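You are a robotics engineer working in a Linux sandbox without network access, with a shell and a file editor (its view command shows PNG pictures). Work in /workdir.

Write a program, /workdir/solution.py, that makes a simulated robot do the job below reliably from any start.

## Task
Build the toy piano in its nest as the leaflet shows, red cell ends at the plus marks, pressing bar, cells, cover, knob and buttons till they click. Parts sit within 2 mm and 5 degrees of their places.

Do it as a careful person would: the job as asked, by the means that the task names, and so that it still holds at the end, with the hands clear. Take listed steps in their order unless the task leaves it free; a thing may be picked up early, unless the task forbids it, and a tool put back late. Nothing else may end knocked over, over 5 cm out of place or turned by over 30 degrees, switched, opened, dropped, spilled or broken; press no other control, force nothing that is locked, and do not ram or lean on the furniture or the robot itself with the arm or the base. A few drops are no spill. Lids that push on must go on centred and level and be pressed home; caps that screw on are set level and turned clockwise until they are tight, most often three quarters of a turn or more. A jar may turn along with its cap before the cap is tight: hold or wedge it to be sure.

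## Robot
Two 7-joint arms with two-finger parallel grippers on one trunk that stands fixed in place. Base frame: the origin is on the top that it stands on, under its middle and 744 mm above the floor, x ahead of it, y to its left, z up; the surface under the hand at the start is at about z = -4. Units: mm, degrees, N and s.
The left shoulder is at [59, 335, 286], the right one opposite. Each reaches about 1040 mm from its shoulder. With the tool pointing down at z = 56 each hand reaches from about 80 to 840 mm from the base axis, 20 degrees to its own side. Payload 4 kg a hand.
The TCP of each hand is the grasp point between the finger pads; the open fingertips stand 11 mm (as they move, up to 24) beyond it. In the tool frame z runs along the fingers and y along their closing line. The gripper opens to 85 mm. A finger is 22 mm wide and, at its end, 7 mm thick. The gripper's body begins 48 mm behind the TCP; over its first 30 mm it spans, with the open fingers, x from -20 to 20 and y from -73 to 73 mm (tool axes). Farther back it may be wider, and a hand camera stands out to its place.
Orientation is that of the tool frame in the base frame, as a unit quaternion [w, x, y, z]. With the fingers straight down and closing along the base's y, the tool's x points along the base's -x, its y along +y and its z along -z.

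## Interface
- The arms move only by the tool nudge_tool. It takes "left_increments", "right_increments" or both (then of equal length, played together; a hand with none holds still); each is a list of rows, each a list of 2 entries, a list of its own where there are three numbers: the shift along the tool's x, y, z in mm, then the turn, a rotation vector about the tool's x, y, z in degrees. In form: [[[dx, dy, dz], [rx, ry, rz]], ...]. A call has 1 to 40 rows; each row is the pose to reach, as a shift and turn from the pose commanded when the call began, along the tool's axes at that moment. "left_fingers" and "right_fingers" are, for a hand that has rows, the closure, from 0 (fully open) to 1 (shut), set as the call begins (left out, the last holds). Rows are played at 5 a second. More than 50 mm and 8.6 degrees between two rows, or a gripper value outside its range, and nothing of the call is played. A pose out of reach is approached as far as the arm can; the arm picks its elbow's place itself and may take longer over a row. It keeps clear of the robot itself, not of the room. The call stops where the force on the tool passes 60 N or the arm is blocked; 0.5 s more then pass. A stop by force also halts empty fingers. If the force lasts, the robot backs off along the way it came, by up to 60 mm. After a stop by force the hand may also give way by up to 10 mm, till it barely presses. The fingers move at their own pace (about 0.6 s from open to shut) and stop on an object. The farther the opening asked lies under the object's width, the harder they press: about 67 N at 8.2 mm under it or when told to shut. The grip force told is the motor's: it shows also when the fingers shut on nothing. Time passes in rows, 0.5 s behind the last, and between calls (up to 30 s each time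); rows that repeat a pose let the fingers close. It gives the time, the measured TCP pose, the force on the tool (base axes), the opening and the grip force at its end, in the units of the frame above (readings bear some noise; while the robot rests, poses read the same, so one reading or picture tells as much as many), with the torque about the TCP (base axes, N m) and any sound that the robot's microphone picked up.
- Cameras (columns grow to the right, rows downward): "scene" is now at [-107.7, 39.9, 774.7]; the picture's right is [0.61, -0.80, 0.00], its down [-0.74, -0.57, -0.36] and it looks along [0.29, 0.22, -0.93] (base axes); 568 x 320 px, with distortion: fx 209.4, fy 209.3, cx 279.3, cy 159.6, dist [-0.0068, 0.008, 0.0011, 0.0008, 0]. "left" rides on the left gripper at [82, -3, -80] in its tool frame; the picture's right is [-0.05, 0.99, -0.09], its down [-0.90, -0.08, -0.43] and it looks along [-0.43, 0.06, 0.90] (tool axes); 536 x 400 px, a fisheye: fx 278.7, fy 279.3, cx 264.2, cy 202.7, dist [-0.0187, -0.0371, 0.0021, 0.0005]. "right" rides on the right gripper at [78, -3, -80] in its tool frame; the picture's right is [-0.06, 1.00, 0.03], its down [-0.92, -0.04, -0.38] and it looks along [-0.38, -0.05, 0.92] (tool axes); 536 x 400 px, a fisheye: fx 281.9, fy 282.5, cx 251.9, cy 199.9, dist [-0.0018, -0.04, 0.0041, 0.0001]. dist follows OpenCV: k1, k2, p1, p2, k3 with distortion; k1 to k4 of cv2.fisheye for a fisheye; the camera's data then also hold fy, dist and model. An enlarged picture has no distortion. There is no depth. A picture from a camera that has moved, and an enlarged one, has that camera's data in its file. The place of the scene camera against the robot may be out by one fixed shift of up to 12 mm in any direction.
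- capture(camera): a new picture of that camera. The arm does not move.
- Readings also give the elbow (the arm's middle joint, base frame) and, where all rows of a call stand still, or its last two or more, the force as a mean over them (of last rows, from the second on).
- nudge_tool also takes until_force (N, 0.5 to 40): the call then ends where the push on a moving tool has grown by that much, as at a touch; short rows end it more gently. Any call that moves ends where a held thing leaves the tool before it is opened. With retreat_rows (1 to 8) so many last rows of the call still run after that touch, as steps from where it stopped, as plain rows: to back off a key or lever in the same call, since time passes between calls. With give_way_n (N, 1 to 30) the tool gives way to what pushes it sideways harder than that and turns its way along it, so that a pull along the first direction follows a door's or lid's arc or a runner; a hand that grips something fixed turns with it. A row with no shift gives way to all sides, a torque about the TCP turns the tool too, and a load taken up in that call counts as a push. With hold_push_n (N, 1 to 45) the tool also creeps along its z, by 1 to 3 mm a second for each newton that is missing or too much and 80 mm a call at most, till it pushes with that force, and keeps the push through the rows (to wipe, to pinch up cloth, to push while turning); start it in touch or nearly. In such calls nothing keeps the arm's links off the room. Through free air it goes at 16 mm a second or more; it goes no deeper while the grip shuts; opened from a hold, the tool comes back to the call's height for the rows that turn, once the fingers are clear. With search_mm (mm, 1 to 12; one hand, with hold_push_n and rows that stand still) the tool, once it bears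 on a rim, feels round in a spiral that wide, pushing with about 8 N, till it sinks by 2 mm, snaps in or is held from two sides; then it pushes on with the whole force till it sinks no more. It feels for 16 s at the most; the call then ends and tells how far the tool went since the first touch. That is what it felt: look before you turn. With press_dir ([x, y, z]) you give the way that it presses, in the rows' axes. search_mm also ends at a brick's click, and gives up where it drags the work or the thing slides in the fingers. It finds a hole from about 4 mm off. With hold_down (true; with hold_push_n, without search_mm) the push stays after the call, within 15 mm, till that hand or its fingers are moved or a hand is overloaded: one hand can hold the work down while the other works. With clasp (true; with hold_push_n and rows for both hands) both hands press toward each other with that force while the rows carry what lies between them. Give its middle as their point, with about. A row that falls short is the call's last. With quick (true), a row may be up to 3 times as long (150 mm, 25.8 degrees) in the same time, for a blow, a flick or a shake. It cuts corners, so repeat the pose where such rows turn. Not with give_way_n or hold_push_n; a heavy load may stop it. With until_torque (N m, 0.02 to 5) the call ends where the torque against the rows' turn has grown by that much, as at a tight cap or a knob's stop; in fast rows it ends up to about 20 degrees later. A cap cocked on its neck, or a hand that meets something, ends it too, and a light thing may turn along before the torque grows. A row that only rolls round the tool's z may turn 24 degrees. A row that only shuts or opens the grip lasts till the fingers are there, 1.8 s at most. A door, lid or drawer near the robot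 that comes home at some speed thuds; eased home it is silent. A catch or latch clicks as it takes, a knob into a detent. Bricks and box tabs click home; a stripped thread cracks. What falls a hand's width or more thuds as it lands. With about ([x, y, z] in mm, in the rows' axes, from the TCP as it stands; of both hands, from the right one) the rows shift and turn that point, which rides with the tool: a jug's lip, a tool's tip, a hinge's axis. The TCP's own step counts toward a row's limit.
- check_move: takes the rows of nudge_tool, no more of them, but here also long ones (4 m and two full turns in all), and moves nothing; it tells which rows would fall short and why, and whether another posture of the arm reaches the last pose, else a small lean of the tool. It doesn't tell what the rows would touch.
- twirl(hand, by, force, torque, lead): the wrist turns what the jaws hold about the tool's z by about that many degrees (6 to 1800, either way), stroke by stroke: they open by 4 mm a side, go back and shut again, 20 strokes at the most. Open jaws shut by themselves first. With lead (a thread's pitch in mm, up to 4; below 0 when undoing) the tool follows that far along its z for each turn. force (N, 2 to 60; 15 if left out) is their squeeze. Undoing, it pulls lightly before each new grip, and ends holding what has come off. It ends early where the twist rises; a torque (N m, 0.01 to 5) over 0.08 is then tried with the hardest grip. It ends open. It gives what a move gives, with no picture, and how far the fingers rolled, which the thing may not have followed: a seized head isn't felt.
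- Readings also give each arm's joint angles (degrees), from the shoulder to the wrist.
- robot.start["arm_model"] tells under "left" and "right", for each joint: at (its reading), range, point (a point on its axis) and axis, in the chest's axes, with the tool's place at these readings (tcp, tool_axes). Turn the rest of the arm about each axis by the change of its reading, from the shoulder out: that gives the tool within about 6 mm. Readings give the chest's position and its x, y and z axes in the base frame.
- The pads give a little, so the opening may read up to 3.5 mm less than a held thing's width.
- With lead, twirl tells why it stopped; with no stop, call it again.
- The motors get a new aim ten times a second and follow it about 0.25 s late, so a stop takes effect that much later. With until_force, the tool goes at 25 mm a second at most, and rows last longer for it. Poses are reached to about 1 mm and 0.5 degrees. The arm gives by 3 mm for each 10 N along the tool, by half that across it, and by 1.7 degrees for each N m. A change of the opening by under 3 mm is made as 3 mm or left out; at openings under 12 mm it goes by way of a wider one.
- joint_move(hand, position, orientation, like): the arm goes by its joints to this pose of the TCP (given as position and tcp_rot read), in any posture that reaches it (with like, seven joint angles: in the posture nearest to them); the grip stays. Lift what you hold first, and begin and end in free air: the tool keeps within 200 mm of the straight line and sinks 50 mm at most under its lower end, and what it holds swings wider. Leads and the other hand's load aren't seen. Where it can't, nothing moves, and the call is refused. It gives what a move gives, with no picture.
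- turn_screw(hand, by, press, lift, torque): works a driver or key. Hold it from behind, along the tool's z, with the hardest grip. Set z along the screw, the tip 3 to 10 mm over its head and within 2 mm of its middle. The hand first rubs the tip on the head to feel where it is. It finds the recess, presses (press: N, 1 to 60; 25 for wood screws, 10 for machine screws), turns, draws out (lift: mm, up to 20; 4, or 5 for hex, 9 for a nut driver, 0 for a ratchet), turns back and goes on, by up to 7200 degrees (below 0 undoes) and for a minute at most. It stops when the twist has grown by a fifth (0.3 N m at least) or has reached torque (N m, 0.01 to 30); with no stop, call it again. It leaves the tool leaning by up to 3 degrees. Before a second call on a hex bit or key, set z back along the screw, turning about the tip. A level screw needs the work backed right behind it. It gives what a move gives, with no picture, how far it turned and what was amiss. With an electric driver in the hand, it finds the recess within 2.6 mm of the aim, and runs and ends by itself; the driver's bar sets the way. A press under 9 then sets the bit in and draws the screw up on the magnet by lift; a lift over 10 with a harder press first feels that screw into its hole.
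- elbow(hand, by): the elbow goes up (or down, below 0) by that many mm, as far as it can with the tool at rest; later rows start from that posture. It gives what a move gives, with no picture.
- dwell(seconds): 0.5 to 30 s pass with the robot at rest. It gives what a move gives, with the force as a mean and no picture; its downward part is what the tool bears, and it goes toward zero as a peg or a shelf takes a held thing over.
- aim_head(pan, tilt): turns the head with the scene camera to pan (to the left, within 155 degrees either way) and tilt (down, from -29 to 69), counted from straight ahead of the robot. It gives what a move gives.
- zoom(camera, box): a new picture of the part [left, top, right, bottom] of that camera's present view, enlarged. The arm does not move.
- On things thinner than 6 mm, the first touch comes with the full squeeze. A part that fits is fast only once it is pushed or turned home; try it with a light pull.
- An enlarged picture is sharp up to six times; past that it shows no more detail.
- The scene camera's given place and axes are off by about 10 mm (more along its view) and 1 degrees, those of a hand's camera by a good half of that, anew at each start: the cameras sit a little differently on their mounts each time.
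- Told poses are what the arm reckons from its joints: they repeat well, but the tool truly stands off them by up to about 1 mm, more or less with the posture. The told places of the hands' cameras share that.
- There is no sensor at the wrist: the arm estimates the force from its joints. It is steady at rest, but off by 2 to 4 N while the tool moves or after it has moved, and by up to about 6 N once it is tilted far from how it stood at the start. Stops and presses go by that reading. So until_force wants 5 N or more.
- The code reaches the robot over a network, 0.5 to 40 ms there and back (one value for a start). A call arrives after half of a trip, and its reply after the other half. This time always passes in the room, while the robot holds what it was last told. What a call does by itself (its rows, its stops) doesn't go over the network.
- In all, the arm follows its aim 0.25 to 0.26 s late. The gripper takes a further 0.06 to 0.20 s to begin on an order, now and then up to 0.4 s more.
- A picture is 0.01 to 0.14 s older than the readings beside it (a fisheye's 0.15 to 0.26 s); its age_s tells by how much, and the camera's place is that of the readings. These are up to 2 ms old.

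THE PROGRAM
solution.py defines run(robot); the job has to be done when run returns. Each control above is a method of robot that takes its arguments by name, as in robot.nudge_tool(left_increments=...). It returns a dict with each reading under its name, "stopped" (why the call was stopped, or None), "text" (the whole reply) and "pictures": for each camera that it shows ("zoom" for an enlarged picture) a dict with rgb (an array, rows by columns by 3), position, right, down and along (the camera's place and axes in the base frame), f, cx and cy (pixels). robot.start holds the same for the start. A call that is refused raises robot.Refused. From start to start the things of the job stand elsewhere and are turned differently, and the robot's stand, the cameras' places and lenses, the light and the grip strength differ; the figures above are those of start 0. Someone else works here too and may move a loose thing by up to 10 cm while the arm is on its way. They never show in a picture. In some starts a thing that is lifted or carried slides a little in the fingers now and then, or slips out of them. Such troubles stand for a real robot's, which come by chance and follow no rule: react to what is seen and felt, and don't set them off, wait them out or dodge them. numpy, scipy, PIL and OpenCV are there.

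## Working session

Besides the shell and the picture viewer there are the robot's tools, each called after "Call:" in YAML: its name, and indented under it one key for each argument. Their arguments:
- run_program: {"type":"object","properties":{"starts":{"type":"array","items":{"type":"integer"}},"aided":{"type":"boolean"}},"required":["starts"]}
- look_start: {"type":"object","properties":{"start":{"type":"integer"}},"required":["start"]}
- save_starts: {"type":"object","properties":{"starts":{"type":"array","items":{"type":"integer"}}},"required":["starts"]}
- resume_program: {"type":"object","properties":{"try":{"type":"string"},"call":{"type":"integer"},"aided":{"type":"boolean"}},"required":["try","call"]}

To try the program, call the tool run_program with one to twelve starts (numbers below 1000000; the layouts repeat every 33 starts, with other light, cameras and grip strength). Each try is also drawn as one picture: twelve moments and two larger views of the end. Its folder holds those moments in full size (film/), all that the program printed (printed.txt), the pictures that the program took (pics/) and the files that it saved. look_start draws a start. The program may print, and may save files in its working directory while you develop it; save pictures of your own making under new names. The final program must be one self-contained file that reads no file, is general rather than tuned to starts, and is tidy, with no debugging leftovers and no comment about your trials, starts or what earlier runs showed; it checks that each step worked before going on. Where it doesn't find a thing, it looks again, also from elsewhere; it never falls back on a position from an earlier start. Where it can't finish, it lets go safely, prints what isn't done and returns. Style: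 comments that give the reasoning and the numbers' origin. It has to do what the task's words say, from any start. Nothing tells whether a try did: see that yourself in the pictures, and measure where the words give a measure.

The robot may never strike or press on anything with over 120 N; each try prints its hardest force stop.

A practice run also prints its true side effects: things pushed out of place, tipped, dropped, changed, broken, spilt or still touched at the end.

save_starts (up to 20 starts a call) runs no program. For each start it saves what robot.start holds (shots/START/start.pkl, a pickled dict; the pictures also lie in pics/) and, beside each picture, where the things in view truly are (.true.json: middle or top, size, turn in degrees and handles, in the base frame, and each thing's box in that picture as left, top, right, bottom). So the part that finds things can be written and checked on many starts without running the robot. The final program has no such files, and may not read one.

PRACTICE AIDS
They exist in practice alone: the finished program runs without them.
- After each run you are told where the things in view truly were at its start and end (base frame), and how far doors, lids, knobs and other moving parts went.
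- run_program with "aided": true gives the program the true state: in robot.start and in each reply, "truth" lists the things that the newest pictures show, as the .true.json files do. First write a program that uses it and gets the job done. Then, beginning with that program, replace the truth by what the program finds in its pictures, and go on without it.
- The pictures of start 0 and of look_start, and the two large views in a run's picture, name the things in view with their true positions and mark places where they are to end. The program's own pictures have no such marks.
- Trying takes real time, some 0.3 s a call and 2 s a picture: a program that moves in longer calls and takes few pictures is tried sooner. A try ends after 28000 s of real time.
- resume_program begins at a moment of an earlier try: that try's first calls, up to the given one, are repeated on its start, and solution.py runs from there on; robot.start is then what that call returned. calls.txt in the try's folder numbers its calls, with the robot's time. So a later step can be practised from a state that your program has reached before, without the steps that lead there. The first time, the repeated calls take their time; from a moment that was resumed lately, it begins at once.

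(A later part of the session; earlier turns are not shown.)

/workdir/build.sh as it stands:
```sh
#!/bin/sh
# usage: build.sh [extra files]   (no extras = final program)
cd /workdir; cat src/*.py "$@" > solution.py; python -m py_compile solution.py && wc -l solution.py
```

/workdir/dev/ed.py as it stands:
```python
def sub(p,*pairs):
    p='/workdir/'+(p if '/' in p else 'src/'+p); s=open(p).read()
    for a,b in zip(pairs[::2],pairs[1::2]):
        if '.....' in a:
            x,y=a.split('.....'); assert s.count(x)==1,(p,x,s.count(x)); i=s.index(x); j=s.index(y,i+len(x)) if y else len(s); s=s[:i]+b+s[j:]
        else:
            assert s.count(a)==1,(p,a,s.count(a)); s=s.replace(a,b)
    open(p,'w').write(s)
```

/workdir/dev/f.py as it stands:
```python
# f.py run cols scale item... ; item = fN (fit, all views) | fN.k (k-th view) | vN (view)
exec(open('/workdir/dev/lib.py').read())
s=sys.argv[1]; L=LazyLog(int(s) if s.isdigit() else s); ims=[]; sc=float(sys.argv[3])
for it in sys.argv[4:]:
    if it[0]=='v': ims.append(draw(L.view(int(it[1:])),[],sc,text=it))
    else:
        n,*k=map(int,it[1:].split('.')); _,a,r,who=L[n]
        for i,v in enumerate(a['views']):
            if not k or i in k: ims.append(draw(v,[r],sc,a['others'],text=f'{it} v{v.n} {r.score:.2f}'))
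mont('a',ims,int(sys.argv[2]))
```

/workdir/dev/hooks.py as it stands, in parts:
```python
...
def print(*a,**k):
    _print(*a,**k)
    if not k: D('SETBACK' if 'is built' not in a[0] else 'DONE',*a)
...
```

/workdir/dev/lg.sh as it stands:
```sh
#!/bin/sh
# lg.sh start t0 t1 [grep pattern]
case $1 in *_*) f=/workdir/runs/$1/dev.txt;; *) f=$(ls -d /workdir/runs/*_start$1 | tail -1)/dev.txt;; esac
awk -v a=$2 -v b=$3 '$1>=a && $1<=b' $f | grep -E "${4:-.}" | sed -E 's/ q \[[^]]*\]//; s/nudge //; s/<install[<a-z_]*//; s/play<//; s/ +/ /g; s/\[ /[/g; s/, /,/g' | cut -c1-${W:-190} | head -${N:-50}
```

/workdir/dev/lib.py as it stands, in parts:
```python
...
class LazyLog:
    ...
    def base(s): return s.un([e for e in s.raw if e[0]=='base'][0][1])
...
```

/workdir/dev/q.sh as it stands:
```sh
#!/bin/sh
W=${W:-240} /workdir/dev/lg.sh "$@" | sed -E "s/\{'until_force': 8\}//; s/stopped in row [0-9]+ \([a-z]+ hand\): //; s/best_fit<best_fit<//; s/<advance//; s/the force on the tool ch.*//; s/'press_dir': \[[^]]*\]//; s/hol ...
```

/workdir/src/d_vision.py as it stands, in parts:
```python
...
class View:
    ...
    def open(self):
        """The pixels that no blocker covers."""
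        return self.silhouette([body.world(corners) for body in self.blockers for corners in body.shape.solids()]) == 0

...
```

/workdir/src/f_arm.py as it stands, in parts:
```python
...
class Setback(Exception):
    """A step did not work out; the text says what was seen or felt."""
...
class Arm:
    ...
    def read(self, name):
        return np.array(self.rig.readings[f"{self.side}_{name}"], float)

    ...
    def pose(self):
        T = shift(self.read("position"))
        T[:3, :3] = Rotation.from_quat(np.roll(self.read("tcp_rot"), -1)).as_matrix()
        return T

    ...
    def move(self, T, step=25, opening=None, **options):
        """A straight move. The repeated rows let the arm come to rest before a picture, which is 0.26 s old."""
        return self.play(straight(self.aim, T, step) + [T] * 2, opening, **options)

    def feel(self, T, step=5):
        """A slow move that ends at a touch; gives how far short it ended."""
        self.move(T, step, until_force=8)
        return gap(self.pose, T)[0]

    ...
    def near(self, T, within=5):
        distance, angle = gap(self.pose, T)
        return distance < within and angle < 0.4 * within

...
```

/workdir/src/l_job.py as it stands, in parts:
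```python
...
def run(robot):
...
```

```bash
cd /workdir && grep -c "def press_home(self, part):" src/l_job.py; grep -E "c205 |c213 |c219 |c225 " runs/017_start27/dev.txt | sed -E 's/.* q \[/q [/' | cut -c1-330; N=30 dev/q.sh 017_start27 355 540 "PLAN" | cut -c1-150
```

```text
1
q [82, 67, 3, 42, -1, 61, -21]  {'right hand out of reach, approached as far as the arm can': 'row 3 (row 3: the arm would meet the other arm; short by 4.0 mm and 0.0 degrees)'}
q [82, 65, 5, 50, -1, 45, -21]  {'right hand out of reach, approached as far as the arm can': 'row 3 (row 3: the arm would meet the other arm; short by 5.0 mm and 2.0 degrees)'}
q [84, 56, 6, 64, -2, 38, -22]  {'right hand out of reach, approached as far as the arm can': 'row 1 (row 1: the arm would meet the other arm; short by 5.0 mm and 0.0 degrees)'}
q [82, 66, 3, 44, -1, 58, -21]  {'right hand out of reach, approached as far as the arm can': 'row 5 (row 5: the arm would meet the other arm; short by 3.0 mm and 1.0 degrees)'}
 356.7 PLAN green key [198.74 419.66 -0.57] tilt 2 right Grip [0 -22] 8.1 270 10 17 ('ASIDE',array([514.09,-161.21,-7.3 ]))
 384.5 PLAN green key [198.11 419.1 -0.86] tilt 5 right Grip [0 -72] 25.8 270 20 86 ('ASIDE',array([514.09,-161.21,-7.3 ]))
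 398.9 PLAN green key [198.31 418.76 -0.75] tilt 5 right Grip [0 -22] 8.1 270 20 278 ('ASIDE',array([514.09,-161.21,-7.3 ]))
 408.5 PLAN green key [198.04 419.03 -0.63] tilt 5 right Grip [0 -22] 8.1 270 10 272 ('ASIDE',array([514.09,-161.21,-7.3 ]))
 423.3 PLAN green key [197.91 419.05 -0.72] tilt 5 right Grip [0 -72] 25.8 270 20 335 ('ASIDE',array([514.09,-161.21,-7.3 ]))
 459.1 PLAN green key [198.65 419.4 -1.02] tilt 0 left Pinch [0 -55 7] 25.8 90 20 301 
 514.1 PLAN green key [535.47 -99.88 0.77] tilt 0 left Grip [0 -22] 8.1 90 0 0 
```

```bash
cd /workdir && cat > /tmp/e.py <<'EOF'
exec(open('/workdir/dev/ed.py').read())
sub('f_arm.py','''        self.move(T, step, until_force=8)
''','''        if "out of reach" in self.move(T, step, until_force=8)["text"] and not self.near(T, 3):
            raise Setback(f"the {self.side} hand fell short")
''')
EOF
python3 /tmp/e.py; cat dev/b.sh; grep -n "DROPS" -B2 -A22 dev/hooks.py | head -90
```

```text
#!/bin/sh
# b.sh 'python settings' [run ck]   dev build
cd /workdir; printf '\n%s\n' "$1" > /tmp/opts.py
[ -n "$2" ] && python -c "
import base64,zlib;print('CK=',base64.b64encode(zlib.compress(open('runs/$2/ck$3.pkl','rb').read())))" >> /tmp/opts.py
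./build.sh /tmp/opts.py dev/hooks.py
92-    t=_tm.process_time(); r=_fallen(views,part,guess,piano); LOG.append(('fallen',_conv(dict(views=views,others=[piano],kind=part.kind.name,hue=part.hue,guess=guess)),_conv(r),''))
93-    D('FALLEN #%d'%(len(LOG)-1),part.name,[v.n for v in views],'sc %.2f n %d'%(r.score,r.count),r.middle,'up',r.pose[2,:3],'cpu %.0f'%(_tm.process_time()-t),[(t['centre'],t['tilt']) for t in RIG[0].readings.get('truth') or [] if t['name'].split()[-1]==part.kind.name.split()[-1] and np.linalg.norm(t['centre']-r.middle)<60]); return r
94:if 'DROPS' in globals():
95-    _play=Arm.play; _cur=[None]; _wrap(Job,'advance',lambda j,p:_cur.__setitem__(0,p))
96-    def _play2(self,poses,opening=None,**o):
97:        if self.load and _cur[0].name in DROPS and _who().startswith('fly') and gap(poses[0],poses[-1])[0]>60 and abs(poses[-1][2,3]-poses[len(poses)//2][2,3])<12:
98:            rng=np.random.default_rng(int(abs(self.pose[0,3])*10)); mode=DROPS.pop(_cur[0].name); k=int(len(poses)*rng.uniform(0.4,0.95))
99-            _play(self,poses[:k]); load,self.load=self.load,None
100-            if mode: self.move(shift(Z*30)@self.aim@turn(X*mode))
101-            _play(self,[poses[min(k+i,len(poses)-1)]@inv(poses[k-1])@self.aim for i in range(4)],self.opening+10); self.load=load; D('DROPPED',_cur[0].name)
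102-            raise Setback('dropped on purpose')
103-        return _play(self,poses,opening,**o)
104-    Arm.play=_play2
105-if 'CK' in globals():
106-    def run(robot):
107-        import io,base64,zlib
108-        u=_pk.Unpickler(io.BytesIO(zlib.decompress(base64.b64decode(CK)))); u.persistent_load=lambda k: robot if k=='robot' else globals()[k]
109-        job=u.load(); RIG[0]=job.rig; job.rig.readings.update(robot.start)
110-        for p in job.parts:
111-            for k,v in Part('',KEY,None).__dict__.items(): p.__dict__.setdefault(k,v)
112-        if 'resumed' in globals(): return resumed(job)
113-        job.table.unseen,un=job.table.unseen*0,job.table.unseen
114-        def _once(j,p):
115-            if un is not None and not hasattr(j,'_u'): j._u=1; j.table.unseen=un
116-        job.__dict__.pop('_u',None); _wrap(Job,'install',_once); job.build()
117-_inst=Job.install
118-def _inst2(self,part):
119-    if not part.seated and self.parts.index(part)<globals().get('UPTO',99): _inst(self,part)
120-Job.install=_inst2
```

```bash
cd /workdir && dev/b.sh '' && python3 -c "import solution"
```

```text
2576 solution.py
```

Call:
run_program:
  starts: [25,29,30,6,9,10,13,15]
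  aided: true

```text
start 25: the program ran to its end; ended at 1237 s after 677 calls; force stops 0; side effects: none; picture: runs/018_start25/film.png
truly, at the start (base frame, mm): contact board middle [386.0, 377.0, 8.0], turned -71.0 degrees; dome strip middle [437.0, 388.0, 9.0], turned -82.0 degrees; red piano key middle [15.0, 494.0, 0.0], turned 149.0 degrees; orange piano key middle [204.0, 652.0, 4.0], turned 78.0 degrees; yellow piano key middle [233.0, 781.0, 4.0], turned 109.0 degrees; green piano key middle [354.0, 767.0, 4.0], turned -161.0 degrees; teal piano key middle [360.0, 661.0, 4.0], turned -102.0 degrees; blue piano key middle [339.0, 605.0, 4.0], turned 76.0 degrees; purple piano key middle [483.0, 712.0, 0.0], turned -140.0 degrees; pink piano key middle [239.0, 722.0, 4.0], turned 72.0 degrees; large speaker middle [543.0, 112.0, -1.0], turned 82.0 degrees; key bar middle [491.0, 388.0, 11.0], turned 98.0 degrees; dry cell middle [375.0, 175.0, 10.0], turned -89.0 degrees; dry cell middle [415.0, 85.0, 6.0], turned 103.0 degrees; dry cell middle [367.0, -95.0, 0.0], turned -88.0 degrees; piano cover middle [235.0, 44.0, 16.0], turned -73.0 degrees
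truly, at the end (base frame, mm): contact board middle [202.0, 370.0, 7.0], turned -81.0 degrees; dome strip middle [202.0, 370.0, 12.0], turned -81.0 degrees; red piano key middle [214.0, 471.0, 24.0], turned -81.0 degrees; orange piano key middle [219.0, 444.0, 24.0], turned -81.0 degrees; yellow piano key middle [223.0, 416.0, 24.0], turned -81.0 degrees; green piano key middle [227.0, 388.0, 24.0], turned -81.0 degrees; teal piano key middle [232.0, 361.0, 24.0], turned -81.0 degrees; blue piano key middle [236.0, 333.0, 24.0], turned -80.0 degrees; purple piano key middle [241.0, 305.0, 24.0], turned -80.0 degrees; pink piano key middle [245.0, 278.0, 24.0], turned -81.0 degrees; large speaker middle [297.0, 483.0, 10.0], turned 92.0 degrees; key bar middle [273.0, 382.0, 34.0], turned 99.0 degrees; dry cell middle [317.0, 371.0, 15.0], turned -80.0 degrees; dry cell middle [308.0, 424.0, 15.0], turned -81.0 degrees; dry cell middle [325.0, 317.0, 15.0], turned -80.0 degrees; piano cover middle [293.0, 385.0, 43.0], turned -81.0 degrees
red key: the right hand has no free way
red key: the right hand has no free way
key bar: nudge_tool was refused: row 1 steps farther than a row can; nothing moved
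red button: it slipped out of the fingers
The piano is built.

start 29: the program ran to its end; ended at 1338 s after 724 calls; force stops 0; side effects: none; picture: runs/018_start29/film.png
truly, at the start (base frame, mm): contact board middle [347.0, 436.0, 10.0], turned 96.0 degrees; dome strip middle [398.0, 450.0, 11.0], turned -79.0 degrees; red piano key middle [124.0, 646.0, 7.0], turned -63.0 degrees; orange piano key middle [-61.0, 610.0, 3.0], turned -158.0 degrees; yellow piano key middle [412.0, 766.0, 3.0], turned -33.0 degrees; green piano key middle [-27.0, 491.0, 3.0], turned 68.0 degrees; teal piano key middle [274.0, 701.0, 7.0], turned -105.0 degrees; blue piano key middle [117.0, 742.0, 7.0], turned 174.0 degrees; purple piano key middle [279.0, 772.0, 7.0], turned -87.0 degrees; pink piano key middle [243.0, 836.0, 7.0], turned 61.0 degrees; large speaker middle [600.0, 30.0, 2.0], turned 68.0 degrees; key bar middle [446.0, 449.0, 13.0], turned 111.0 degrees; dry cell middle [402.0, 209.0, 8.0], turned 149.0 degrees; dry cell middle [271.0, 78.0, 3.0], turned -58.0 degrees; dry cell middle [365.0, -63.0, 3.0], turned -144.0 degrees; piano cover middle [182.0, 88.0, 18.0], turned -75.0 degrees
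truly, at the end (base frame, mm): contact board middle [164.0, 405.0, 9.0], turned 101.0 degrees; dome strip middle [164.0, 404.0, 14.0], turned 101.0 degrees; red piano key middle [172.0, 499.0, 25.0], turned -79.0 degrees; orange piano key middle [177.0, 474.0, 25.0], turned -79.0 degrees; yellow piano key middle [181.0, 448.0, 25.0], turned -79.0 degrees; green piano key middle [187.0, 422.0, 25.0], turned -79.0 degrees; teal piano key middle [192.0, 396.0, 25.0], turned -79.0 degrees; blue piano key middle [197.0, 371.0, 25.0], turned -79.0 degrees; purple piano key middle [202.0, 345.0, 25.0], turned -78.0 degrees; pink piano key middle [207.0, 319.0, 25.0], turned -79.0 degrees; large speaker middle [248.0, 512.0, 12.0], turned 36.0 degrees; key bar middle [230.0, 417.0, 34.0], turned 101.0 degrees; dry cell middle [261.0, 457.0, 17.0], turned -79.0 degrees; dry cell middle [281.0, 359.0, 17.0], turned -79.0 degrees; dry cell middle [271.0, 408.0, 17.0], turned -79.0 degrees; piano cover middle [248.0, 421.0, 42.0], turned -79.0 degrees
contact board: it slipped out of the fingers
contact board: there is no free spot to set it down
dome strip: the fingers met something beside it
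orange key: it slipped out of the fingers
green key: it is not where it was thought to be
green key: it is not where it was thought to be
The piano is built.

start 30: the program ran to its end; ended at 1165 s after 678 calls; force stops 0; side effects: none; picture: runs/018_start30/film.png
truly, at the start (base frame, mm): contact board middle [470.0, 140.0, 11.0], turned 76.0 degrees; dome strip middle [519.0, 137.0, 12.0], turned -97.0 degrees; red piano key middle [341.0, 510.0, 7.0], turned 21.0 degrees; orange piano key middle [370.0, 349.0, 7.0], turned 98.0 degrees; yellow piano key middle [506.0, 360.0, 7.0], turned 101.0 degrees; green piano key middle [457.0, 431.0, 7.0], turned 149.0 degrees; teal piano key middle [544.0, 671.0, 3.0], turned -64.0 degrees; blue piano key middle [734.0, 372.0, 3.0], turned -114.0 degrees; purple piano key middle [372.0, 434.0, 7.0], turned -83.0 degrees; pink piano key middle [202.0, 350.0, 3.0], turned -179.0 degrees; large speaker middle [583.0, -174.0, 3.0], turned -117.0 degrees; key bar middle [575.0, 121.0, 14.0], turned 87.0 degrees; dry cell middle [436.0, -26.0, 3.0], turned 60.0 degrees; dry cell middle [389.0, -176.0, 13.0], turned 99.0 degrees; dry cell middle [358.0, -297.0, 3.0], turned 102.0 degrees; piano cover middle [196.0, -132.0, 19.0], turned -76.0 degrees
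truly, at the end (base frame, mm): contact board middle [290.0, 171.0, 10.0], turned 83.0 degrees; dome strip middle [290.0, 172.0, 15.0], turned -97.0 degrees; red piano key middle [328.0, 260.0, 26.0], turned -97.0 degrees; orange piano key middle [325.0, 234.0, 26.0], turned -97.0 degrees; yellow piano key middle [321.0, 207.0, 26.0], turned -97.0 degrees; green piano key middle [318.0, 181.0, 26.0], turned -97.0 degrees; teal piano key middle [315.0, 155.0, 26.0], turned -97.0 degrees; blue piano key middle [311.0, 129.0, 26.0], turned -97.0 degrees; purple piano key middle [308.0, 102.0, 26.0], turned -97.0 degrees; pink piano key middle [304.0, 76.0, 26.0], turned -97.0 degrees; large speaker middle [406.0, 248.0, 13.0], turned -125.0 degrees; key bar middle [358.0, 162.0, 35.0], turned -97.0 degrees; dry cell middle [401.0, 191.0, 18.0], turned -97.0 degrees; dry cell middle [388.0, 89.0, 18.0], turned -98.0 degrees; piano cover middle [377.0, 160.0, 44.0], turned -97.0 degrees; volume knob middle [373.0, 70.0, 51.0], turned -131.0 degrees
cell 2: the fingers met something beside it
cell 3: the fingers closed to 20.4 mm with 92 N on a part 13.5 mm wide
cell 3: the fingers closed to 20.4 mm with 92 N on a part 13.5 mm wide
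cell 3: the fingers closed to 20.1 mm with 91 N on a part 13.5 mm wide
cell 3: the fingers closed to 20.1 mm with 92 N on a part 13.5 mm wide
cell 3: the fingers closed to 20.1 mm with 92 N on a part 13.5 mm wide
cell 3: the fingers closed to 20.1 mm with 92 N on a part 13.5 mm wide
The piano is built.

start 6: the program ran to its end; ended at 1116 s after 623 calls; force stops 0; side effects: none; picture: runs/018_start6/film.png
truly, at the start (base frame, mm): contact board middle [441.0, -63.0, 8.0], turned -96.0 degrees; dome strip middle [488.0, -67.0, 9.0], turned -92.0 degrees; red piano key middle [382.0, 457.0, 1.0], turned 73.0 degrees; orange piano key middle [307.0, 205.0, 6.0], turned 70.0 degrees; yellow piano key middle [306.0, 315.0, 6.0], turned -115.0 degrees; green piano key middle [588.0, 211.0, 1.0], turned 113.0 degrees; teal piano key middle [160.0, 485.0, 1.0], turned -84.0 degrees; blue piano key middle [430.0, 164.0, 6.0], turned -129.0 degrees; purple piano key middle [54.0, 186.0, 1.0], turned -18.0 degrees; pink piano key middle [77.0, 32.0, 1.0], turned 2.0 degrees; large speaker middle [429.0, -454.0, 7.0], turned 59.0 degrees; key bar middle [532.0, -85.0, 11.0], turned -87.0 degrees; dry cell middle [400.0, -281.0, 12.0], turned -93.0 degrees; dry cell middle [433.0, -345.0, 7.0], turned 178.0 degrees; dry cell middle [382.0, -497.0, 7.0], turned -168.0 degrees; piano cover middle [188.0, -371.0, 18.0], turned -91.0 degrees
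truly, at the end (base frame, mm): contact board middle [244.0, -59.0, 8.0], turned 88.0 degrees; dome strip middle [244.0, -59.0, 15.0], turned 88.0 degrees; red piano key middle [276.0, 40.0, 26.0], turned -92.0 degrees; orange piano key middle [275.0, 12.0, 26.0], turned -91.0 degrees; yellow piano key middle [274.0, -17.0, 26.0], turned -92.0 degrees; green piano key middle [273.0, -45.0, 26.0], turned -91.0 degrees; teal piano key middle [272.0, -74.0, 26.0], turned -92.0 degrees; blue piano key middle [271.0, -102.0, 26.0], turned -92.0 degrees; purple piano key middle [270.0, -131.0, 26.0], turned -92.0 degrees; pink piano key middle [269.0, -160.0, 26.0], turned -91.0 degrees; large speaker middle [361.0, 36.0, 12.0], turned 26.0 degrees; key bar middle [318.0, -61.0, 36.0], turned 88.0 degrees; dry cell middle [361.0, -26.0, 17.0], turned -92.0 degrees; dry cell middle [357.0, -136.0, 17.0], turned -92.0 degrees; dry cell middle [359.0, -81.0, 17.0], turned -92.0 degrees; piano cover middle [338.0, -62.0, 45.0], turned -92.0 degrees
orange key: it is not where it was thought to be
cell 2: the fingers met something beside it
cover: it slipped out of the fingers
The piano is built.

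start 9: the program ran to its end; ended at 1219 s after 683 calls; force stops 0; side effects: none; picture: runs/018_start9/film.png
truly, at the start (base frame, mm): contact board middle [423.0, 242.0, 14.0], turned -95.0 degrees; dome strip middle [474.0, 249.0, 16.0], turned -88.0 degrees; red piano key middle [77.0, 537.0, 7.0], turned 18.0 degrees; orange piano key middle [249.0, 537.0, 11.0], turned 123.0 degrees; yellow piano key middle [356.0, 645.0, 11.0], turned -33.0 degrees; green piano key middle [271.0, 452.0, 11.0], turned -68.0 degrees; teal piano key middle [261.0, 639.0, 11.0], turned -118.0 degrees; blue piano key middle [530.0, 540.0, 7.0], turned 148.0 degrees; purple piano key middle [371.0, 486.0, 11.0], turned -130.0 degrees; pink piano key middle [238.0, 755.0, 7.0], turned -64.0 degrees; large speaker middle [584.0, -106.0, 6.0], turned -81.0 degrees; key bar middle [506.0, 228.0, 17.0], turned 93.0 degrees; dry cell middle [379.0, 24.0, 17.0], turned -85.0 degrees; dry cell middle [366.0, -13.0, 13.0], turned 14.0 degrees; dry cell middle [395.0, -153.0, 17.0], turned -85.0 degrees; piano cover middle [171.0, -73.0, 23.0], turned -95.0 degrees
truly, at the end (base frame, mm): contact board middle [231.0, 239.0, 14.0], turned -88.0 degrees; dome strip middle [232.0, 240.0, 19.0], turned -87.0 degrees; red piano key middle [255.0, 339.0, 31.0], turned -88.0 degrees; orange piano key middle [257.0, 311.0, 31.0], turned -88.0 degrees; yellow piano key middle [258.0, 283.0, 31.0], turned -88.0 degrees; green piano key middle [259.0, 255.0, 31.0], turned -88.0 degrees; teal piano key middle [260.0, 227.0, 31.0], turned -88.0 degrees; blue piano key middle [261.0, 199.0, 31.0], turned -88.0 degrees; purple piano key middle [262.0, 170.0,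 31.0], turned -88.0 degrees; pink piano key middle [263.0, 142.0, 31.0], turned -88.0 degrees; large speaker middle [340.0, 341.0, 17.0], turned -31.0 degrees; key bar middle [304.0, 242.0, 41.0], turned 92.0 degrees; dry cell middle [346.0, 226.0, 22.0], turned -88.0 degrees; dry cell middle [348.0, 172.0, 22.0], turned -88.0 degrees; dry cell middle [344.0, 280.0, 22.0], turned -88.0 degrees; piano cover middle [324.0, 243.0, 50.0], turned -88.0 degrees
red key: it slipped out of the fingers
purple key: it does not lie as it was seen
key bar: it slipped out of the fingers
cell 3: the fingers met something beside it
cover: it slipped out of the fingers
The piano is built.

start 10: the program ran to its end; ended at 1016 s after 611 calls; force stops 0; side effects: none; picture: runs/018_start10/film.png
truly, at the start (base frame, mm): contact board middle [467.0, 197.0, 7.0], turned 84.0 degrees; dome strip middle [520.0, 191.0, 8.0], turned -98.0 degrees; red piano key middle [347.0, 537.0, 3.0], turned -89.0 degrees; orange piano key middle [516.0, 440.0, 3.0], turned 66.0 degrees; yellow piano key middle [351.0, 613.0, 3.0], turned -124.0 degrees; green piano key middle [533.0, 599.0, 3.0], turned -129.0 degrees; teal piano key middle [656.0, 457.0, -1.0], turned -4.0 degrees; blue piano key middle [156.0, 379.0, -1.0], turned 17.0 degrees; purple piano key middle [658.0, 678.0, -1.0], turned 80.0 degrees; pink piano key middle [248.0, 622.0, -1.0], turned -15.0 degrees; large speaker middle [497.0, -200.0, -1.0], turned -128.0 degrees; key bar middle [557.0, 197.0, 10.0], turned 85.0 degrees; dry cell middle [381.0, 30.0, -1.0], turned -92.0 degrees; dry cell middle [383.0, -66.0, 5.0], turned -24.0 degrees; dry cell middle [393.0, -248.0, 5.0], turned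 -139.0 degrees; piano cover middle [199.0, -72.0, 15.0], turned -123.0 degrees
truly, at the end (base frame, mm): contact board middle [283.0, 223.0, 6.0], turned 82.0 degrees; dome strip middle [283.0, 224.0, 11.0], turned -97.0 degrees; red piano key middle [321.0, 312.0, 22.0], turned -99.0 degrees; orange piano key middle [318.0, 286.0, 22.0], turned -98.0 degrees; yellow piano key middle [315.0, 259.0, 22.0], turned -98.0 degrees; green piano key middle [311.0, 233.0, 22.0], turned -98.0 degrees; teal piano key middle [307.0, 207.0, 22.0], turned -99.0 degrees; blue piano key middle [304.0, 181.0, 22.0], turned -98.0 degrees; purple piano key middle [301.0, 154.0, 22.0], turned -98.0 degrees; pink piano key middle [297.0, 128.0, 22.0], turned -98.0 degrees; large speaker middle [399.0, 299.0, 9.0], turned -136.0 degrees; key bar middle [350.0, 214.0, 31.0], turned -97.0 degrees; dry cell middle [380.0, 142.0, 13.0], turned -97.0 degrees; dry cell middle [387.0, 192.0, 14.0], turned -97.0 degrees; dry cell middle [393.0, 243.0, 13.0], turned -98.0 degrees; piano cover middle [369.0, 212.0, 40.0], turned -98.0 degrees
cell 2: the fingers met something beside it
cell 2: the fingers met something beside it
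The piano is built.

start 13: the program ran to its end; ended at 1165 s after 672 calls; force stops 0; side effects: none; picture: runs/018_start13/film.png
truly, at the start (base frame, mm): contact board middle [456.0, 446.0, 13.0], turned -91.0 degrees; dome strip middle [511.0, 439.0, 14.0], turned -98.0 degrees; red piano key middle [354.0, 868.0, 9.0], turned -107.0 degrees; orange piano key middle [634.0, 708.0, 5.0], turned 11.0 degrees; yellow piano key middle [508.0, 812.0, 9.0], turned 26.0 degrees; green piano key middle [362.0, 689.0, 9.0], turned 56.0 degrees; teal piano key middle [176.0, 702.0, 5.0], turned 141.0 degrees; blue piano key middle [320.0, 799.0, 9.0], turned -94.0 degrees; purple piano key middle [485.0, 952.0, 5.0], turned 110.0 degrees; pink piano key middle [474.0, 665.0, 9.0], turned -88.0 degrees; large speaker middle [472.0, 167.0, 11.0], turned 32.0 degrees; key bar middle [544.0, 438.0, 16.0], turned 80.0 degrees; dry cell middle [391.0, 174.0, 11.0], turned -38.0 degrees; dry cell middle [369.0, 139.0, 15.0], turned -106.0 degrees; dry cell middle [371.0, 20.0, 11.0], turned -14.0 degrees; piano cover middle [84.0, 164.0, 21.0], turned -163.0 degrees
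truly, at the end (base frame, mm): contact board middle [272.0, 472.0, 12.0], turned 82.0 degrees; dome strip middle [272.0, 472.0, 17.0], turned 82.0 degrees; red piano key middle [313.0, 562.0, 28.0], turned -98.0 degrees; orange piano key middle [309.0, 536.0, 28.0], turned -98.0 degrees; yellow piano key middle [305.0, 508.0, 28.0], turned -98.0 degrees; green piano key middle [302.0, 482.0, 28.0], turned -98.0 degrees; teal piano key middle [298.0, 455.0, 28.0], turned -98.0 degrees; blue piano key middle [294.0, 428.0, 28.0], turned -98.0 degrees; purple piano key middle [290.0, 401.0, 28.0], turned -98.0 degrees; pink piano key middle [286.0, 375.0, 28.0], turned -98.0 degrees; large speaker middle [392.0, 549.0, 15.0], turned -5.0 degrees; key bar middle [342.0, 462.0, 38.0], turned -98.0 degrees; dry cell middle [386.0, 492.0, 20.0], turned -98.0 degrees; dry cell middle [379.0, 440.0, 20.0], turned -98.0 degrees; dry cell middle [372.0, 388.0, 20.0], turned -97.0 degrees; piano cover middle [361.0, 460.0, 47.0], turned -98.0 degrees
cover: the right hand has no free way
cover: there is no free spot to set it down
cover: there is no free spot to set it down
cover: there is no free spot to set it down
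cover: the left hand has no free way
cover: there is no free spot to set it down
The piano is built.

start 15: the program ran to its end; ended at 1170 s after 656 calls; force stops 0; side effects: none; picture: runs/018_start15/film.png
truly, at the start (base frame, mm): contact board middle [474.0, 182.0, 11.0], turned 82.0 degrees; dome strip middle [525.0, 175.0, 12.0], turned -98.0 degrees; red piano key middle [195.0, 359.0, 3.0], turned -161.0 degrees; orange piano key middle [393.0, 614.0, 7.0], turned -98.0 degrees; yellow piano key middle [357.0, 547.0, 7.0], turned -97.0 degrees; green piano key middle [479.0, 403.0, 7.0], turned 50.0 degrees; teal piano key middle [491.0, 557.0, 7.0], turned -131.0 degrees; blue piano key middle [447.0, 502.0, 7.0], turned 93.0 degrees; purple piano key middle [416.0, 736.0, 3.0], turned 98.0 degrees; pink piano key middle [247.0, 733.0, 3.0], turned 110.0 degrees; large speaker middle [499.0, -348.0, 3.0], turned 139.0 degrees; key bar middle [583.0, 159.0, 14.0], turned 78.0 degrees; dry cell middle [469.0, -2.0, 10.0], turned -130.0 degrees; dry cell middle [408.0, -136.0, 10.0], turned -117.0 degrees; dry cell middle [354.0, -245.0, 9.0], turned -111.0 degrees; piano cover middle [197.0, -79.0, 20.0], turned -96.0 degrees
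truly, at the end (base frame, mm): contact board middle [283.0, 209.0, 10.0], turned 82.0 degrees; dome strip middle [283.0, 209.0, 17.0], turned -98.0 degrees; red piano key middle [325.0, 305.0, 28.0], turned -97.0 degrees; orange piano key middle [322.0, 277.0, 28.0], turned -98.0 degrees; yellow piano key middle [318.0, 248.0, 28.0], turned -97.0 degrees; green piano key middle [314.0, 219.0, 28.0], turned -98.0 degrees; teal piano key middle [310.0, 191.0, 28.0], turned -97.0 degrees; blue piano key middle [306.0, 162.0, 28.0], turned -97.0 degrees; purple piano key middle [302.0, 133.0, 28.0], turned -98.0 degrees; pink piano key middle [298.0, 105.0, 28.0], turned -98.0 degrees; key bar middle [357.0, 199.0, 38.0], turned 82.0 degrees; dry cell middle [389.0, 120.0, 19.0], turned -98.0 degrees; dry cell middle [404.0, 230.0, 19.0], turned -97.0 degrees; piano cover middle [377.0, 196.0, 47.0], turned -98.0 degrees; volume knob middle [372.0, 99.0, 55.0], turned 81.0 degrees; red tune button middle [349.0, 242.0, 55.0], turned -78.0 degrees
teal key: the fingers closed to 0.0 mm with 62 N on a part 8.3 mm wide
speaker: joint_move was refused: it found no way there; nothing moved
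cell 1: the fingers met something beside it
cell 3: the fingers met something beside it
The piano is built.
```

```bash
cd /workdir && cat > dev/t10.py <<'EOF'
# t10.py run... : last true state of each part in the frame of the piano
exec(open('/workdir/dev/lib.py').read())
for r in sys.argv[1:]:
    r=os.path.basename(r); L=LazyLog(r); last={}
    for e in L.raw:
        if e[0]=='view':
            for t in e[2] or []:
                if 'strip' in t['name'] or 'board' in t['name']: last.setdefault(t['name'],[]).append((e[1]['n'],t))
    out=[]
    for k,v in last.items():
        seen=[]
        for n,t in v:
            s=(t['foot_top_z'],t['size'][2],t['tilt'])
            if not seen or seen[-1][1]!=s: seen.append((n,s))
        out.append('%s %s'%(k.split()[1],seen[-(3 if 'strip' in k else 1):]))
    print(r,' | '.join(out))
EOF
python3 dev/t10.py runs/018_* runs/017_start{3,21,32,33}
```

```text
018_start10 board [(27, ([5.0, 6.0], 2.0, 0))] | strip [(34, ([6.0, 28.0], 8.0, 0)), (35, ([6.0, 29.0], 8.0, 0)), (37, ([6.0, 16.0], 8.0, 0))]
018_start13 board [(27, ([11.0, 13.0], 2.0, 0))] | strip [(31, ([13.0, 50.0], 9.0, 1)), (34, ([13.0, 35.0], 9.0, 1)), (37, ([13.0, 22.0], 9.0, 0))]
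018_start15 board [(27, ([10.0, 11.0], 2.0, 0))] | strip [(31, ([11.0, 53.0], 9.0, 2)), (34, ([11.0, 38.0], 9.0, 0)), (37, ([10.0, 23.0], 9.0, 0))]
018_start25 board [(29, ([6.0, 7.0], 2.0, 0))] | strip [(33, ([7.0, 44.0], 9.0, 0)), (36, ([7.0, 31.0], 9.0, 0)), (39, ([7.0, 17.0], 9.0, 0))]
018_start29 board [(38, ([8.0, 10.0], 1.0, 0))] | strip [(44, ([10.0, 47.0], 8.0, 0)), (47, ([10.0, 33.0], 8.0, 1)), (50, ([10.0, 19.0], 8.0, 0))]
018_start30 board [(27, ([9.0, 10.0], 2.0, 0))] | strip [(31, ([10.0, 49.0], 8.0, 0)), (34, ([10.0, 32.0], 8.0, 1)), (37, ([10.0, 20.0], 8.0, 0))]
018_start6 board [(29, ([7.0, 9.0], 2.0, 0))] | strip [(33, ([9.0, 50.0], 9.0, 1)), (36, ([9.0, 35.0], 9.0, 1)), (39, ([8.0, 21.0], 9.0, 0))]
018_start9 board [(29, ([13.0, 14.0], 2.0, 0))] | strip [(33, ([14.0, 52.0], 9.0, 1)), (36, ([14.0, 37.0], 9.0, 0)), (39, ([14.0, 24.0], 9.0, 0))]
017_start3 board [(28, ([10.0, 12.0], 2.0, 0))] | strip [(32, ([12.0, 52.0], 9.0, 1)), (35, ([12.0, 38.0], 9.0, 1)), (38, ([10.0, 24.0], 9.0, 0))]
017_start21 board [(26, ([6.0, 7.0], 2.0, 0))] | strip [(34, ([7.0, 48.0], 9.0, 0)), (37, ([7.0, 33.0], 9.0, 1)), (40, ([6.0, 19.0], 9.0, 0))]
017_start32 board [(27, ([10.0, 11.0], 2.0, 0))] | strip [(31, ([11.0, 51.0], 9.0, 0)), (34, ([11.0, 38.0], 9.0, 0)), (37, ([10.0, 23.0], 9.0, 0))]
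017_start33 board [(171, ([9.0, 11.0], 2.0, 0))] | strip [(36, ([10.0, 23.0], 9.0, 0)), (165, ([11.0, 25.0], 9.0, 3)), (171, ([10.0, 23.0], 9.0, 0))]
```

```bash
cd /workdir && t=$(grep -m1 "TRY.*dome" runs/018_start15/dev.txt | awk '{print $1}'); N=60 dev/q.sh 018_start15 $t $(python3 -c "print($t+55)") | grep -vE "best_fit<(take|inspect)" | tail -32 | cut -c1-170; sed -n '/^def strip_shape/,/^def key_shape/p' src/c_models.py; python3 dev/f.py 018_start15 2 1.1 v37 v38
```

```text
 187.9 fit#57 take [29,30] sc 0.83 n 1431 d [0.07 -0.01 -0.81] [-0. -0. -0.] s 1.030
 187.9 fit#58 take [29,30] sc 0.90 n 1440 d [0.07 0.08 -0.75] [0.53 0.33 -0.04] curl [8]
 187.9 fit#59 take [30] sc 0.89 n 700 d [0.06 -0. -0.1 ] [0.08 0.09 -0.02] s 1.030
 190.0 c81 r move<feel<take 5  p [524.9,175.1,34.2] F [-0.3,0.1,-1.4] o 24.0 0.1 
 191.7 c82 r move<feel<take 6  p [525.2,175.0,25.4] F [-0.3,-0.8,1.3] o 24.0 0.0 
 192.8 c83 r move<take 3 p [526.0,175.1,25.2] F [-1.1,-3.0,5.0] o 24.5 0.1 
 194.3 c84 r grip<close_on<take 3 p [527.2,175.1,25.7] F [0.2,-2.5,4.8] o 16.3 25.7 
 197.4 c85 r fly<travel<insert 13 p [462.8,194.0,126.9] F [0.6,0.2,-2.0] o 16.3 25.6 
 200.6 c86 r fly<travel<insert 13 p [282.7,208.8,130.5] F [2.0,-0.4,-1.0] o 16.3 25.9 
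 202.7 c87 r move<insert 8 p [281.9,207.6,63.8] F [0.6,-0.2,-0.8] o 16.3 25.6 
 202.7 view 31 right look_over<measure<insert
 202.7 view 32 right look_over<measure<insert
 202.7 view 33 right measure<insert
 202.7 fit#63 measure<insert [31,32,33] sc 0.77 n 848 d [1.29 -0.05 -0.21] [-2.16 1.36 0.24] curl [-22]
 202.7 fit#64 measure<insert [31,32,33] sc 0.87 n 674 d [-0.42 -0.3 0.63] [-0.01 0.06 0.11] s 1.030
 205.4 c91 r move<feel<insert 6  p [281.4,210.8,48.5] F [1.1,0.2,-1.1] o 16.3 25.6 
 205.4 view 34 right look_over<measure<insert
 205.4 view 35 right look_over<measure<insert
 205.4 view 36 right measure<insert
 205.4 fit#68 measure<insert [34,35,36] sc 0.82 n 1054 d [-0.59 0.01 -0.09] [-0.78 -0.94 -0.23] curl [-10]
 205.4 fit#69 measure<insert [34,35,36] sc 0.92 n 665 d [-0.51 -0.12 0.27] [0.01 0.07 0.13] s 1.030
 207.6 c95 r move<insert 3 p [280.8,209.5,45.7] F [-0.3,0.7,-0.7] o 16.3 25.5 
 209.3 c96 r move<feel<insert 6  p [281.0,209.3,38.3] F [0.0,-0.4,-0.8] o 16.3 26.2 
 210.4 c97 r grip<release<insert 3 p [281.3,209.4,38.7] F [0.3,0.0,-1.0] o 19.9 0.1 
 211.8 c98 r release<insert 4 p [279.5,210.0,64.1] F [1.4,-0.6,-1.4] o 19.9 0.0 
 212.9 c99 r move<check_seat 3 p [280.3,210.5,85.8] F [0.6,0.8,-1.6] o 19.9 0.1 
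 214.4 c100 r grip<check_seat 3 p [280.3,210.5,85.7] F [0.6,0.8,-1.6] o 69.6 0.0 
 214.4 view 37 right look_over<check_seat
 214.4 view 38 right look_over<check_seat
 214.4 fit#72 check_seat [37,38] sc 0.80 n 747 d [-0.14 0.57 0. ] [0. -0.03 -0.05] s 1.030
 214.4 fit#73 check_seat [37,38] sc 0.91 n 632 d [-0.33 0.04 -0.03] [-1.08 0.01 -0.35] s 1.030
 214.4 TRY ck102 red key 
def strip_shape(curl=0.0):
    """The rubber strip, with its ends bent up (or down, below 0) by curl degrees."""
    s = Shape(1.0)
    s.box((-110, -8, 0), (110, 8, 2.8), step=2.5)
    s.boxes.clear()
    for x in KEY_X:
        s.circle((x, 0, 8.8), 4.8, 90, 10)
        s.circle((x, 0, 2.8), 6.0, -90, 10)
    for x in (-56, 56):
        s.hole(x, 2.35, 2.8)
    # Under its own weight a beam's slope grows fastest near the middle and levels off outward.
    along = np.linspace(-110, 110, 221)
    slope = np.radians(curl) * np.sign(along) * (1 - (1 - np.abs(along) / 110) ** 3)
    line = np.cumsum(np.column_stack([np.cos(slope), 0 * slope, np.sin(slope)]), axis=0)
    line = (line + line[::-1] * (-1, 1, 1)) / 2
    s.spine = line - line[110]

    def bent(points):
        angle = np.interp(points[:, 0], along, slope)
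        spin = Rotation.from_rotvec(-angle[:, None] * Y)
        middle = np.column_stack([np.interp(points[:, 0], along, c) for c in s.spine.T])
        return middle + spin.apply(points * (0, 1, 1)), spin

    s.rows[:, :3], spin = bent(s.rows[:, :3])
    for i in (3, 6, 9):
        s.rows[:, i:i + 3] = spin.apply(s.rows[:, i:i + 3])
    for p in bent(np.outer(np.arange(-100, 101, 20), X))[0]:
        s.box(p + (-10, -8, 1), p + (10, 8, 1.4), edges=False)
    s.drums += [(p, 4.3, 7.3, 2) for p in bent(np.outer(KEY_X, X))[0]]
    return s


def key_shape():
```

View /workdir/v/a.png

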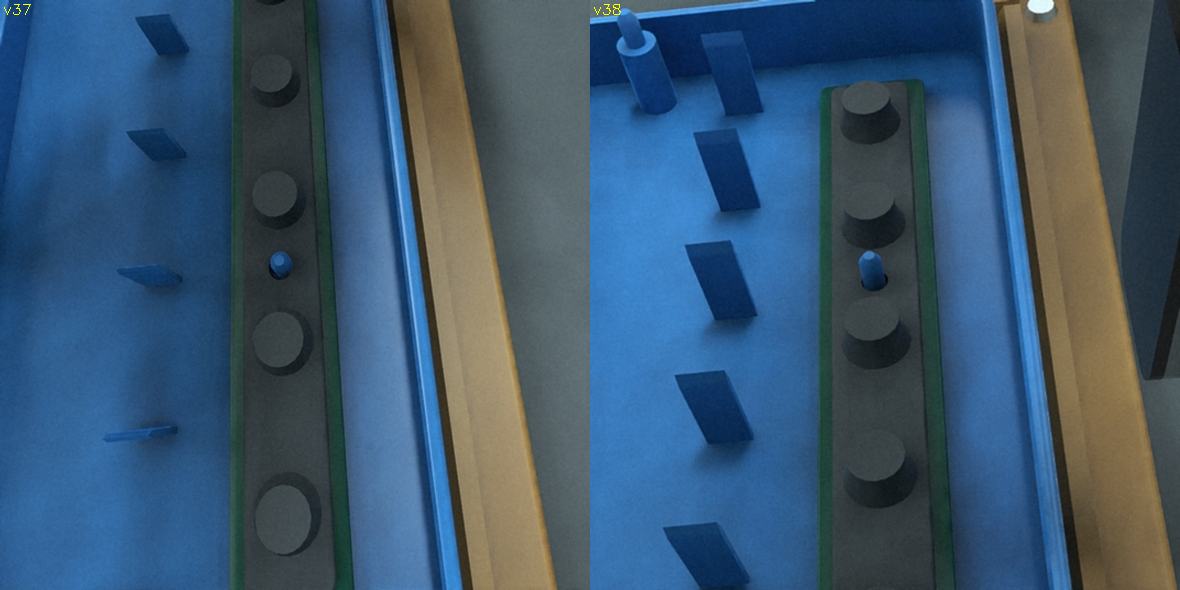

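```bash
cd /workdir && cat > /tmp/t.py <<'EOF'
exec(open('/workdir/dev/lib.py').read())
for r in ('018_start15','018_start6','018_start9','018_start30','017_start33'):
    L=LazyLog(r); print(r, L.base.scale, L.base.pose[2,3]); prev=None
    for e in L.raw:
        if e[0]=='view':
            for t in e[2] or []:
                if 'strip' in t['name'] and t!=prev and e[1]['n']<120: prev=t; print('  ',e[1]['n'],{k:v for k,v in t.items() if k not in('name','box')})
EOF
python3 /tmp/t.py | cut -c1-200 | head -50
```

```text
018_start15 1.0303659902195017 7.215040156088223
   0 {'centre': [525.0, 175.0, 12.0], 'size': [227.0, 17.0, 9.0], 'yaw': -98.0, 'tilt': 0, 'foot_top_z': [1.0, 23.0]}
   31 {'centre': [281.0, 208.0, 32.0], 'size': [227.0, 17.0, 9.0], 'yaw': -98.0, 'tilt': 2, 'foot_top_z': [11.0, 53.0]}
   34 {'centre': [282.0, 211.0, 24.0], 'size': [227.0, 17.0, 9.0], 'yaw': -98.0, 'tilt': 0, 'foot_top_z': [11.0, 38.0]}
   37 {'centre': [283.0, 209.0, 17.0], 'size': [227.0, 17.0, 9.0], 'yaw': -98.0, 'tilt': 0, 'foot_top_z': [10.0, 23.0]}
018_start6 1.0236368497615842 5.41352522549825
   0 {'centre': [488.0, -67.0, 9.0], 'size': [225.0, 16.0, 9.0], 'yaw': -92.0, 'tilt': 0, 'foot_top_z': [-1.0, 20.0]}
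   33 {'centre': [244.0, -59.0, 29.0], 'size': [225.0, 16.0, 9.0], 'yaw': 88.0, 'tilt': 1, 'foot_top_z': [9.0, 50.0]}
   36 {'centre': [244.0, -60.0, 22.0], 'size': [225.0, 16.0, 9.0], 'yaw': 88.0, 'tilt': 1, 'foot_top_z': [9.0, 35.0]}
   39 {'centre': [244.0, -59.0, 15.0], 'size': [225.0, 16.0, 9.0], 'yaw': 88.0, 'tilt': 0, 'foot_top_z': [8.0, 21.0]}
   111 {'centre': [243.0, -59.0, 15.0], 'size': [225.0, 16.0, 9.0], 'yaw': 88.0, 'tilt': 0, 'foot_top_z': [8.0, 21.0]}
018_start9 1.0076936936483127 10.66194341276688
   0 {'centre': [474.0, 249.0, 16.0], 'size': [222.0, 16.0, 9.0], 'yaw': -88.0, 'tilt': 0, 'foot_top_z': [6.0, 26.0]}
   33 {'centre': [231.0, 239.0, 33.0], 'size': [222.0, 16.0, 9.0], 'yaw': -88.0, 'tilt': 1, 'foot_top_z': [14.0, 52.0]}
   36 {'centre': [231.0, 240.0, 25.0], 'size': [222.0, 16.0, 9.0], 'yaw': -88.0, 'tilt': 0, 'foot_top_z': [14.0, 37.0]}
   37 {'centre': [231.0, 240.0, 26.0], 'size': [222.0, 16.0, 9.0], 'yaw': -88.0, 'tilt': 0, 'foot_top_z': [14.0, 37.0]}
   39 {'centre': [232.0, 240.0, 19.0], 'size': [222.0, 16.0, 9.0], 'yaw': -88.0, 'tilt': 0, 'foot_top_z': [14.0, 24.0]}
   53 {'centre': [232.0, 239.0, 19.0], 'size': [222.0, 16.0, 9.0], 'yaw': -88.0, 'tilt': 0, 'foot_top_z': [14.0, 24.0]}
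   65 {'centre': [232.0, 240.0, 19.0], 'size': [222.0, 16.0, 9.0], 'yaw': -88.0, 'tilt': 0, 'foot_top_z': [14.0, 24.0]}
018_start30 0.9473208376947795 7.135627709485315
   0 {'centre': [519.0, 137.0, 12.0], 'size': [209.0, 15.0, 8.0], 'yaw': -97.0, 'tilt': 0, 'foot_top_z': [2.0, 21.0]}
   31 {'centre': [290.0, 172.0, 30.0], 'size': [209.0, 15.0, 8.0], 'yaw': -97.0, 'tilt': 0, 'foot_top_z': [10.0, 49.0]}
   34 {'centre': [290.0, 173.0, 21.0], 'size': [209.0, 15.0, 8.0], 'yaw': -97.0, 'tilt': 1, 'foot_top_z': [10.0, 32.0]}
   37 {'centre': [291.0, 172.0, 15.0], 'size': [209.0, 15.0, 8.0], 'yaw': -97.0, 'tilt': 0, 'foot_top_z': [10.0, 20.0]}
017_start33 1.023613310070675 6.499678522291883
   0 {'centre': [462.0, 286.0, 11.0], 'size': [225.0, 16.0, 9.0], 'yaw': -83.0, 'tilt': 0, 'foot_top_z': [0.0, 22.0]}
   30 {'centre': [219.0, 257.0, 31.0], 'size': [225.0, 16.0, 9.0], 'yaw': -83.0, 'tilt': 1, 'foot_top_z': [11.0, 52.0]}
   31 {'centre': [219.0, 257.0, 31.0], 'size': [225.0, 16.0, 9.0], 'yaw': -83.0, 'tilt': 1, 'foot_top_z': [11.0, 51.0]}
   33 {'centre': [220.0, 258.0, 24.0], 'size': [225.0, 16.0, 9.0], 'yaw': -84.0, 'tilt': 0, 'foot_top_z': [11.0, 37.0]}
   36 {'centre': [220.0, 258.0, 16.0], 'size': [225.0, 16.0, 9.0], 'yaw': -84.0, 'tilt': 0, 'foot_top_z': [10.0, 23.0]}
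```

```bash
cd /workdir && N=12 dev/q.sh 018_start25 200 330 "TRY|PLAN|SETB" | cut -c1-150; t=$(grep -m1 "SETBACK key bar" runs/018_start25/dev.txt | awk '{print int($1)}'); N=40 dev/q.sh 018_start25 $((t-30)) $((t+45)) "TRY|PLAN|SETB| c[0-9]+ |REF" | cut -c1-190
```

```text
 223.6 TRY ck110 red key 
 239.9 PLAN red key [14.81 494.05 0.32] tilt 1 right Grip [0 -22] 8.1 270 20 40 ('ASIDE',array([560. ,19.2 ,-6.47]))
 244.6 SETBACK red key: the right hand has no free way
 244.6 TRY ck116 red key 
 250.0 PLAN red key [14.64 494.07 0.46] tilt 1 right Grip [0 -22] 8.1 270 30 65 ('ASIDE',array([562.9 ,38.28,-6.47]))
 254.7 SETBACK red key: the right hand has no free way
 254.7 TRY ck120 red key 
 260.1 PLAN red key [14.89 494.06 0.57] tilt 1 left Grip [0 -22] 8.1 90 30 63 ('ASIDE',array([415.8 ,-100. ,-6.47]))
 296.4 TRY ck137 red key 
 303.9 PLAN red key [459.84 -99.49 -0.64] tilt 2 left Grip [0 -22] 8.1 270 10 21 
 659.8 c366 l move<insert 3 p [268.8,281.6,63.6] F [1.0,-0.1,0.1] o 8.0 77.6 
 662.5 c367 l move<feel<insert 11  p [269.0,281.6,48.1] F [0.4,-0.5,0.4] o 8.0 77.4 STOP 
 663.9 c368 l grip<release<insert 3 p [269.0,281.6,48.1] F [0.5,-0.4,0.2] o 12.5 0.0 
 665.2 c369 l release<insert 4 p [269.0,281.3,73.7] F [2.3,0.3,-1.6] o 12.5 0.1 
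 666.3 c370 l move<check_seat 3 p [269.2,281.3,82.5] F [0.9,-0.7,-1.5] o 12.5 0.1 
 668.1 c371 l grip<check_seat 3 p [269.2,281.3,82.4] F [1.0,-0.7,-1.5] o 70.4 0.1 
 668.1 TRY ck373 key bar 
 672.7 c374 l fly<travel<look_from 18 p [486.8,427.1,183.5] F [-0.8,-1.3,-0.6] o 85.3 0.0 
 672.7 PLAN key bar [490.64 388.94 11.64] tilt 5 left Grip [28 0] 14 0 -20 104 
 678.5 c376 l fly<travel<take 11 p [490.5,357.2,81.3] F [0.3,-0.3,-0.6] o 21.6 0.0 
 680.4 c377 l move<feel<take 7  p [491.1,358.1,57.5] F [0.9,-0.8,-0.4] o 21.6 0.1 
 682.0 c379 l move<feel<take 5  p [493.1,356.2,46.7] F [0.1,0.1,-0.4] o 21.6 0.1 
 683.8 c380 l move<feel<take 6  p [493.6,355.4,35.4] F [0.7,-0.1,0.1] o 21.6 0.0 
 685.3 c381 l grip<close_on<take 3 p [493.6,355.4,35.5] F [0.8,-0.1,0.4] o 14.0 54.2 
 689.2 c382 l fly<travel<insert 17 p [370.5,431.6,87.6] F [5.2,7.2,1.6] o 15.5 62.2 
 689.2 REFUSED nudge_tool was refused: row 1 steps farther than a row can; nothing moved
 689.2 SETBACK key bar: nudge_tool was refused: row 1 steps farther than a row can; nothing moved
 694.3 c383 l fly<travel<set_aside 20 p [390.3,139.5,103.2] F [0.6,-0.9,-1.1] o 14.4 56.5 
 695.8 c384 l move<change_posture<fly 5 p [391.1,139.8,163.4] F [1.4,-0.2,-1.7] o 14.4 56.3 
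 698.8 c385 joint l fly<travel<set_aside 0 p [176.5,-78.3,144.5] F [1.4,-0.7,-0.6] o 14.4 56.1 
 700.3 c386 l move<change_posture<fly 5 p [176.1,-77.2,84.9] F [0.0,-0.1,0.6] o 14.4 56.6 
 703.5 c387 l move<feel<set_aside 13  p [176.9,-78.0,33.4] F [1.2,-0.8,1.4] o 14.4 55.7 
 705.7 c388 l move<feel<set_aside 12  p [176.5,-77.5,23.5] F [1.4,-0.1,1.6] o 14.4 55.2 STOP 
 707.2 c389 l grip<release<set_aside 3 p [176.5,-77.5,23.5] F [1.9,-0.6,0.6] o 22.8 0.0 
 708.5 c390 l release<set_aside<put_down 4 p [176.5,-77.8,48.5] F [-0.3,-0.5,-1.1] o 22.8 0.1 
 709.7 c391 l grip<release<let_go 3 p [176.5,-77.8,48.4] F [-0.3,-0.6,-1.0] o 26.7 0.1 
 711.0 c392 l release<let_go 4 p [176.3,-77.3,73.2] F [1.4,0.3,-1.4] o 26.7 0.0 
 711.0 TRY ck392 key bar astray
 714.5 c393 l fly<travel<look_from 14 p [135.3,61.2,98.0] F [1.5,0.4,-1.9] o 85.3 0.1 
 719.6 c394 l fly<travel<look_from 14 p [65.3,-126.0,128.4] F [0.0,-0.1,-2.5] o 85.3 0.1 
 722.8 c396 l fly<travel<look_from 13 p [165.2,-43.6,175.1] F [0.9,-0.1,-1.3] o 85.3 0.0 
 725.0 c398 l fly<travel<look_from 8 p [128.7,-73.5,170.7] F [0.8,0.4,-2.3] o 85.3 0.1 
 725.0 PLAN key bar [161.19 -47.42 -2.78] tilt 8 right Grip [28 0] 14 0 20 26 
 733.8 c400 l fly<park<travel 18 p [494.5,366.3,242.6] F [0.4,-0.4,-1.0] o 85.3 0.2 
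```

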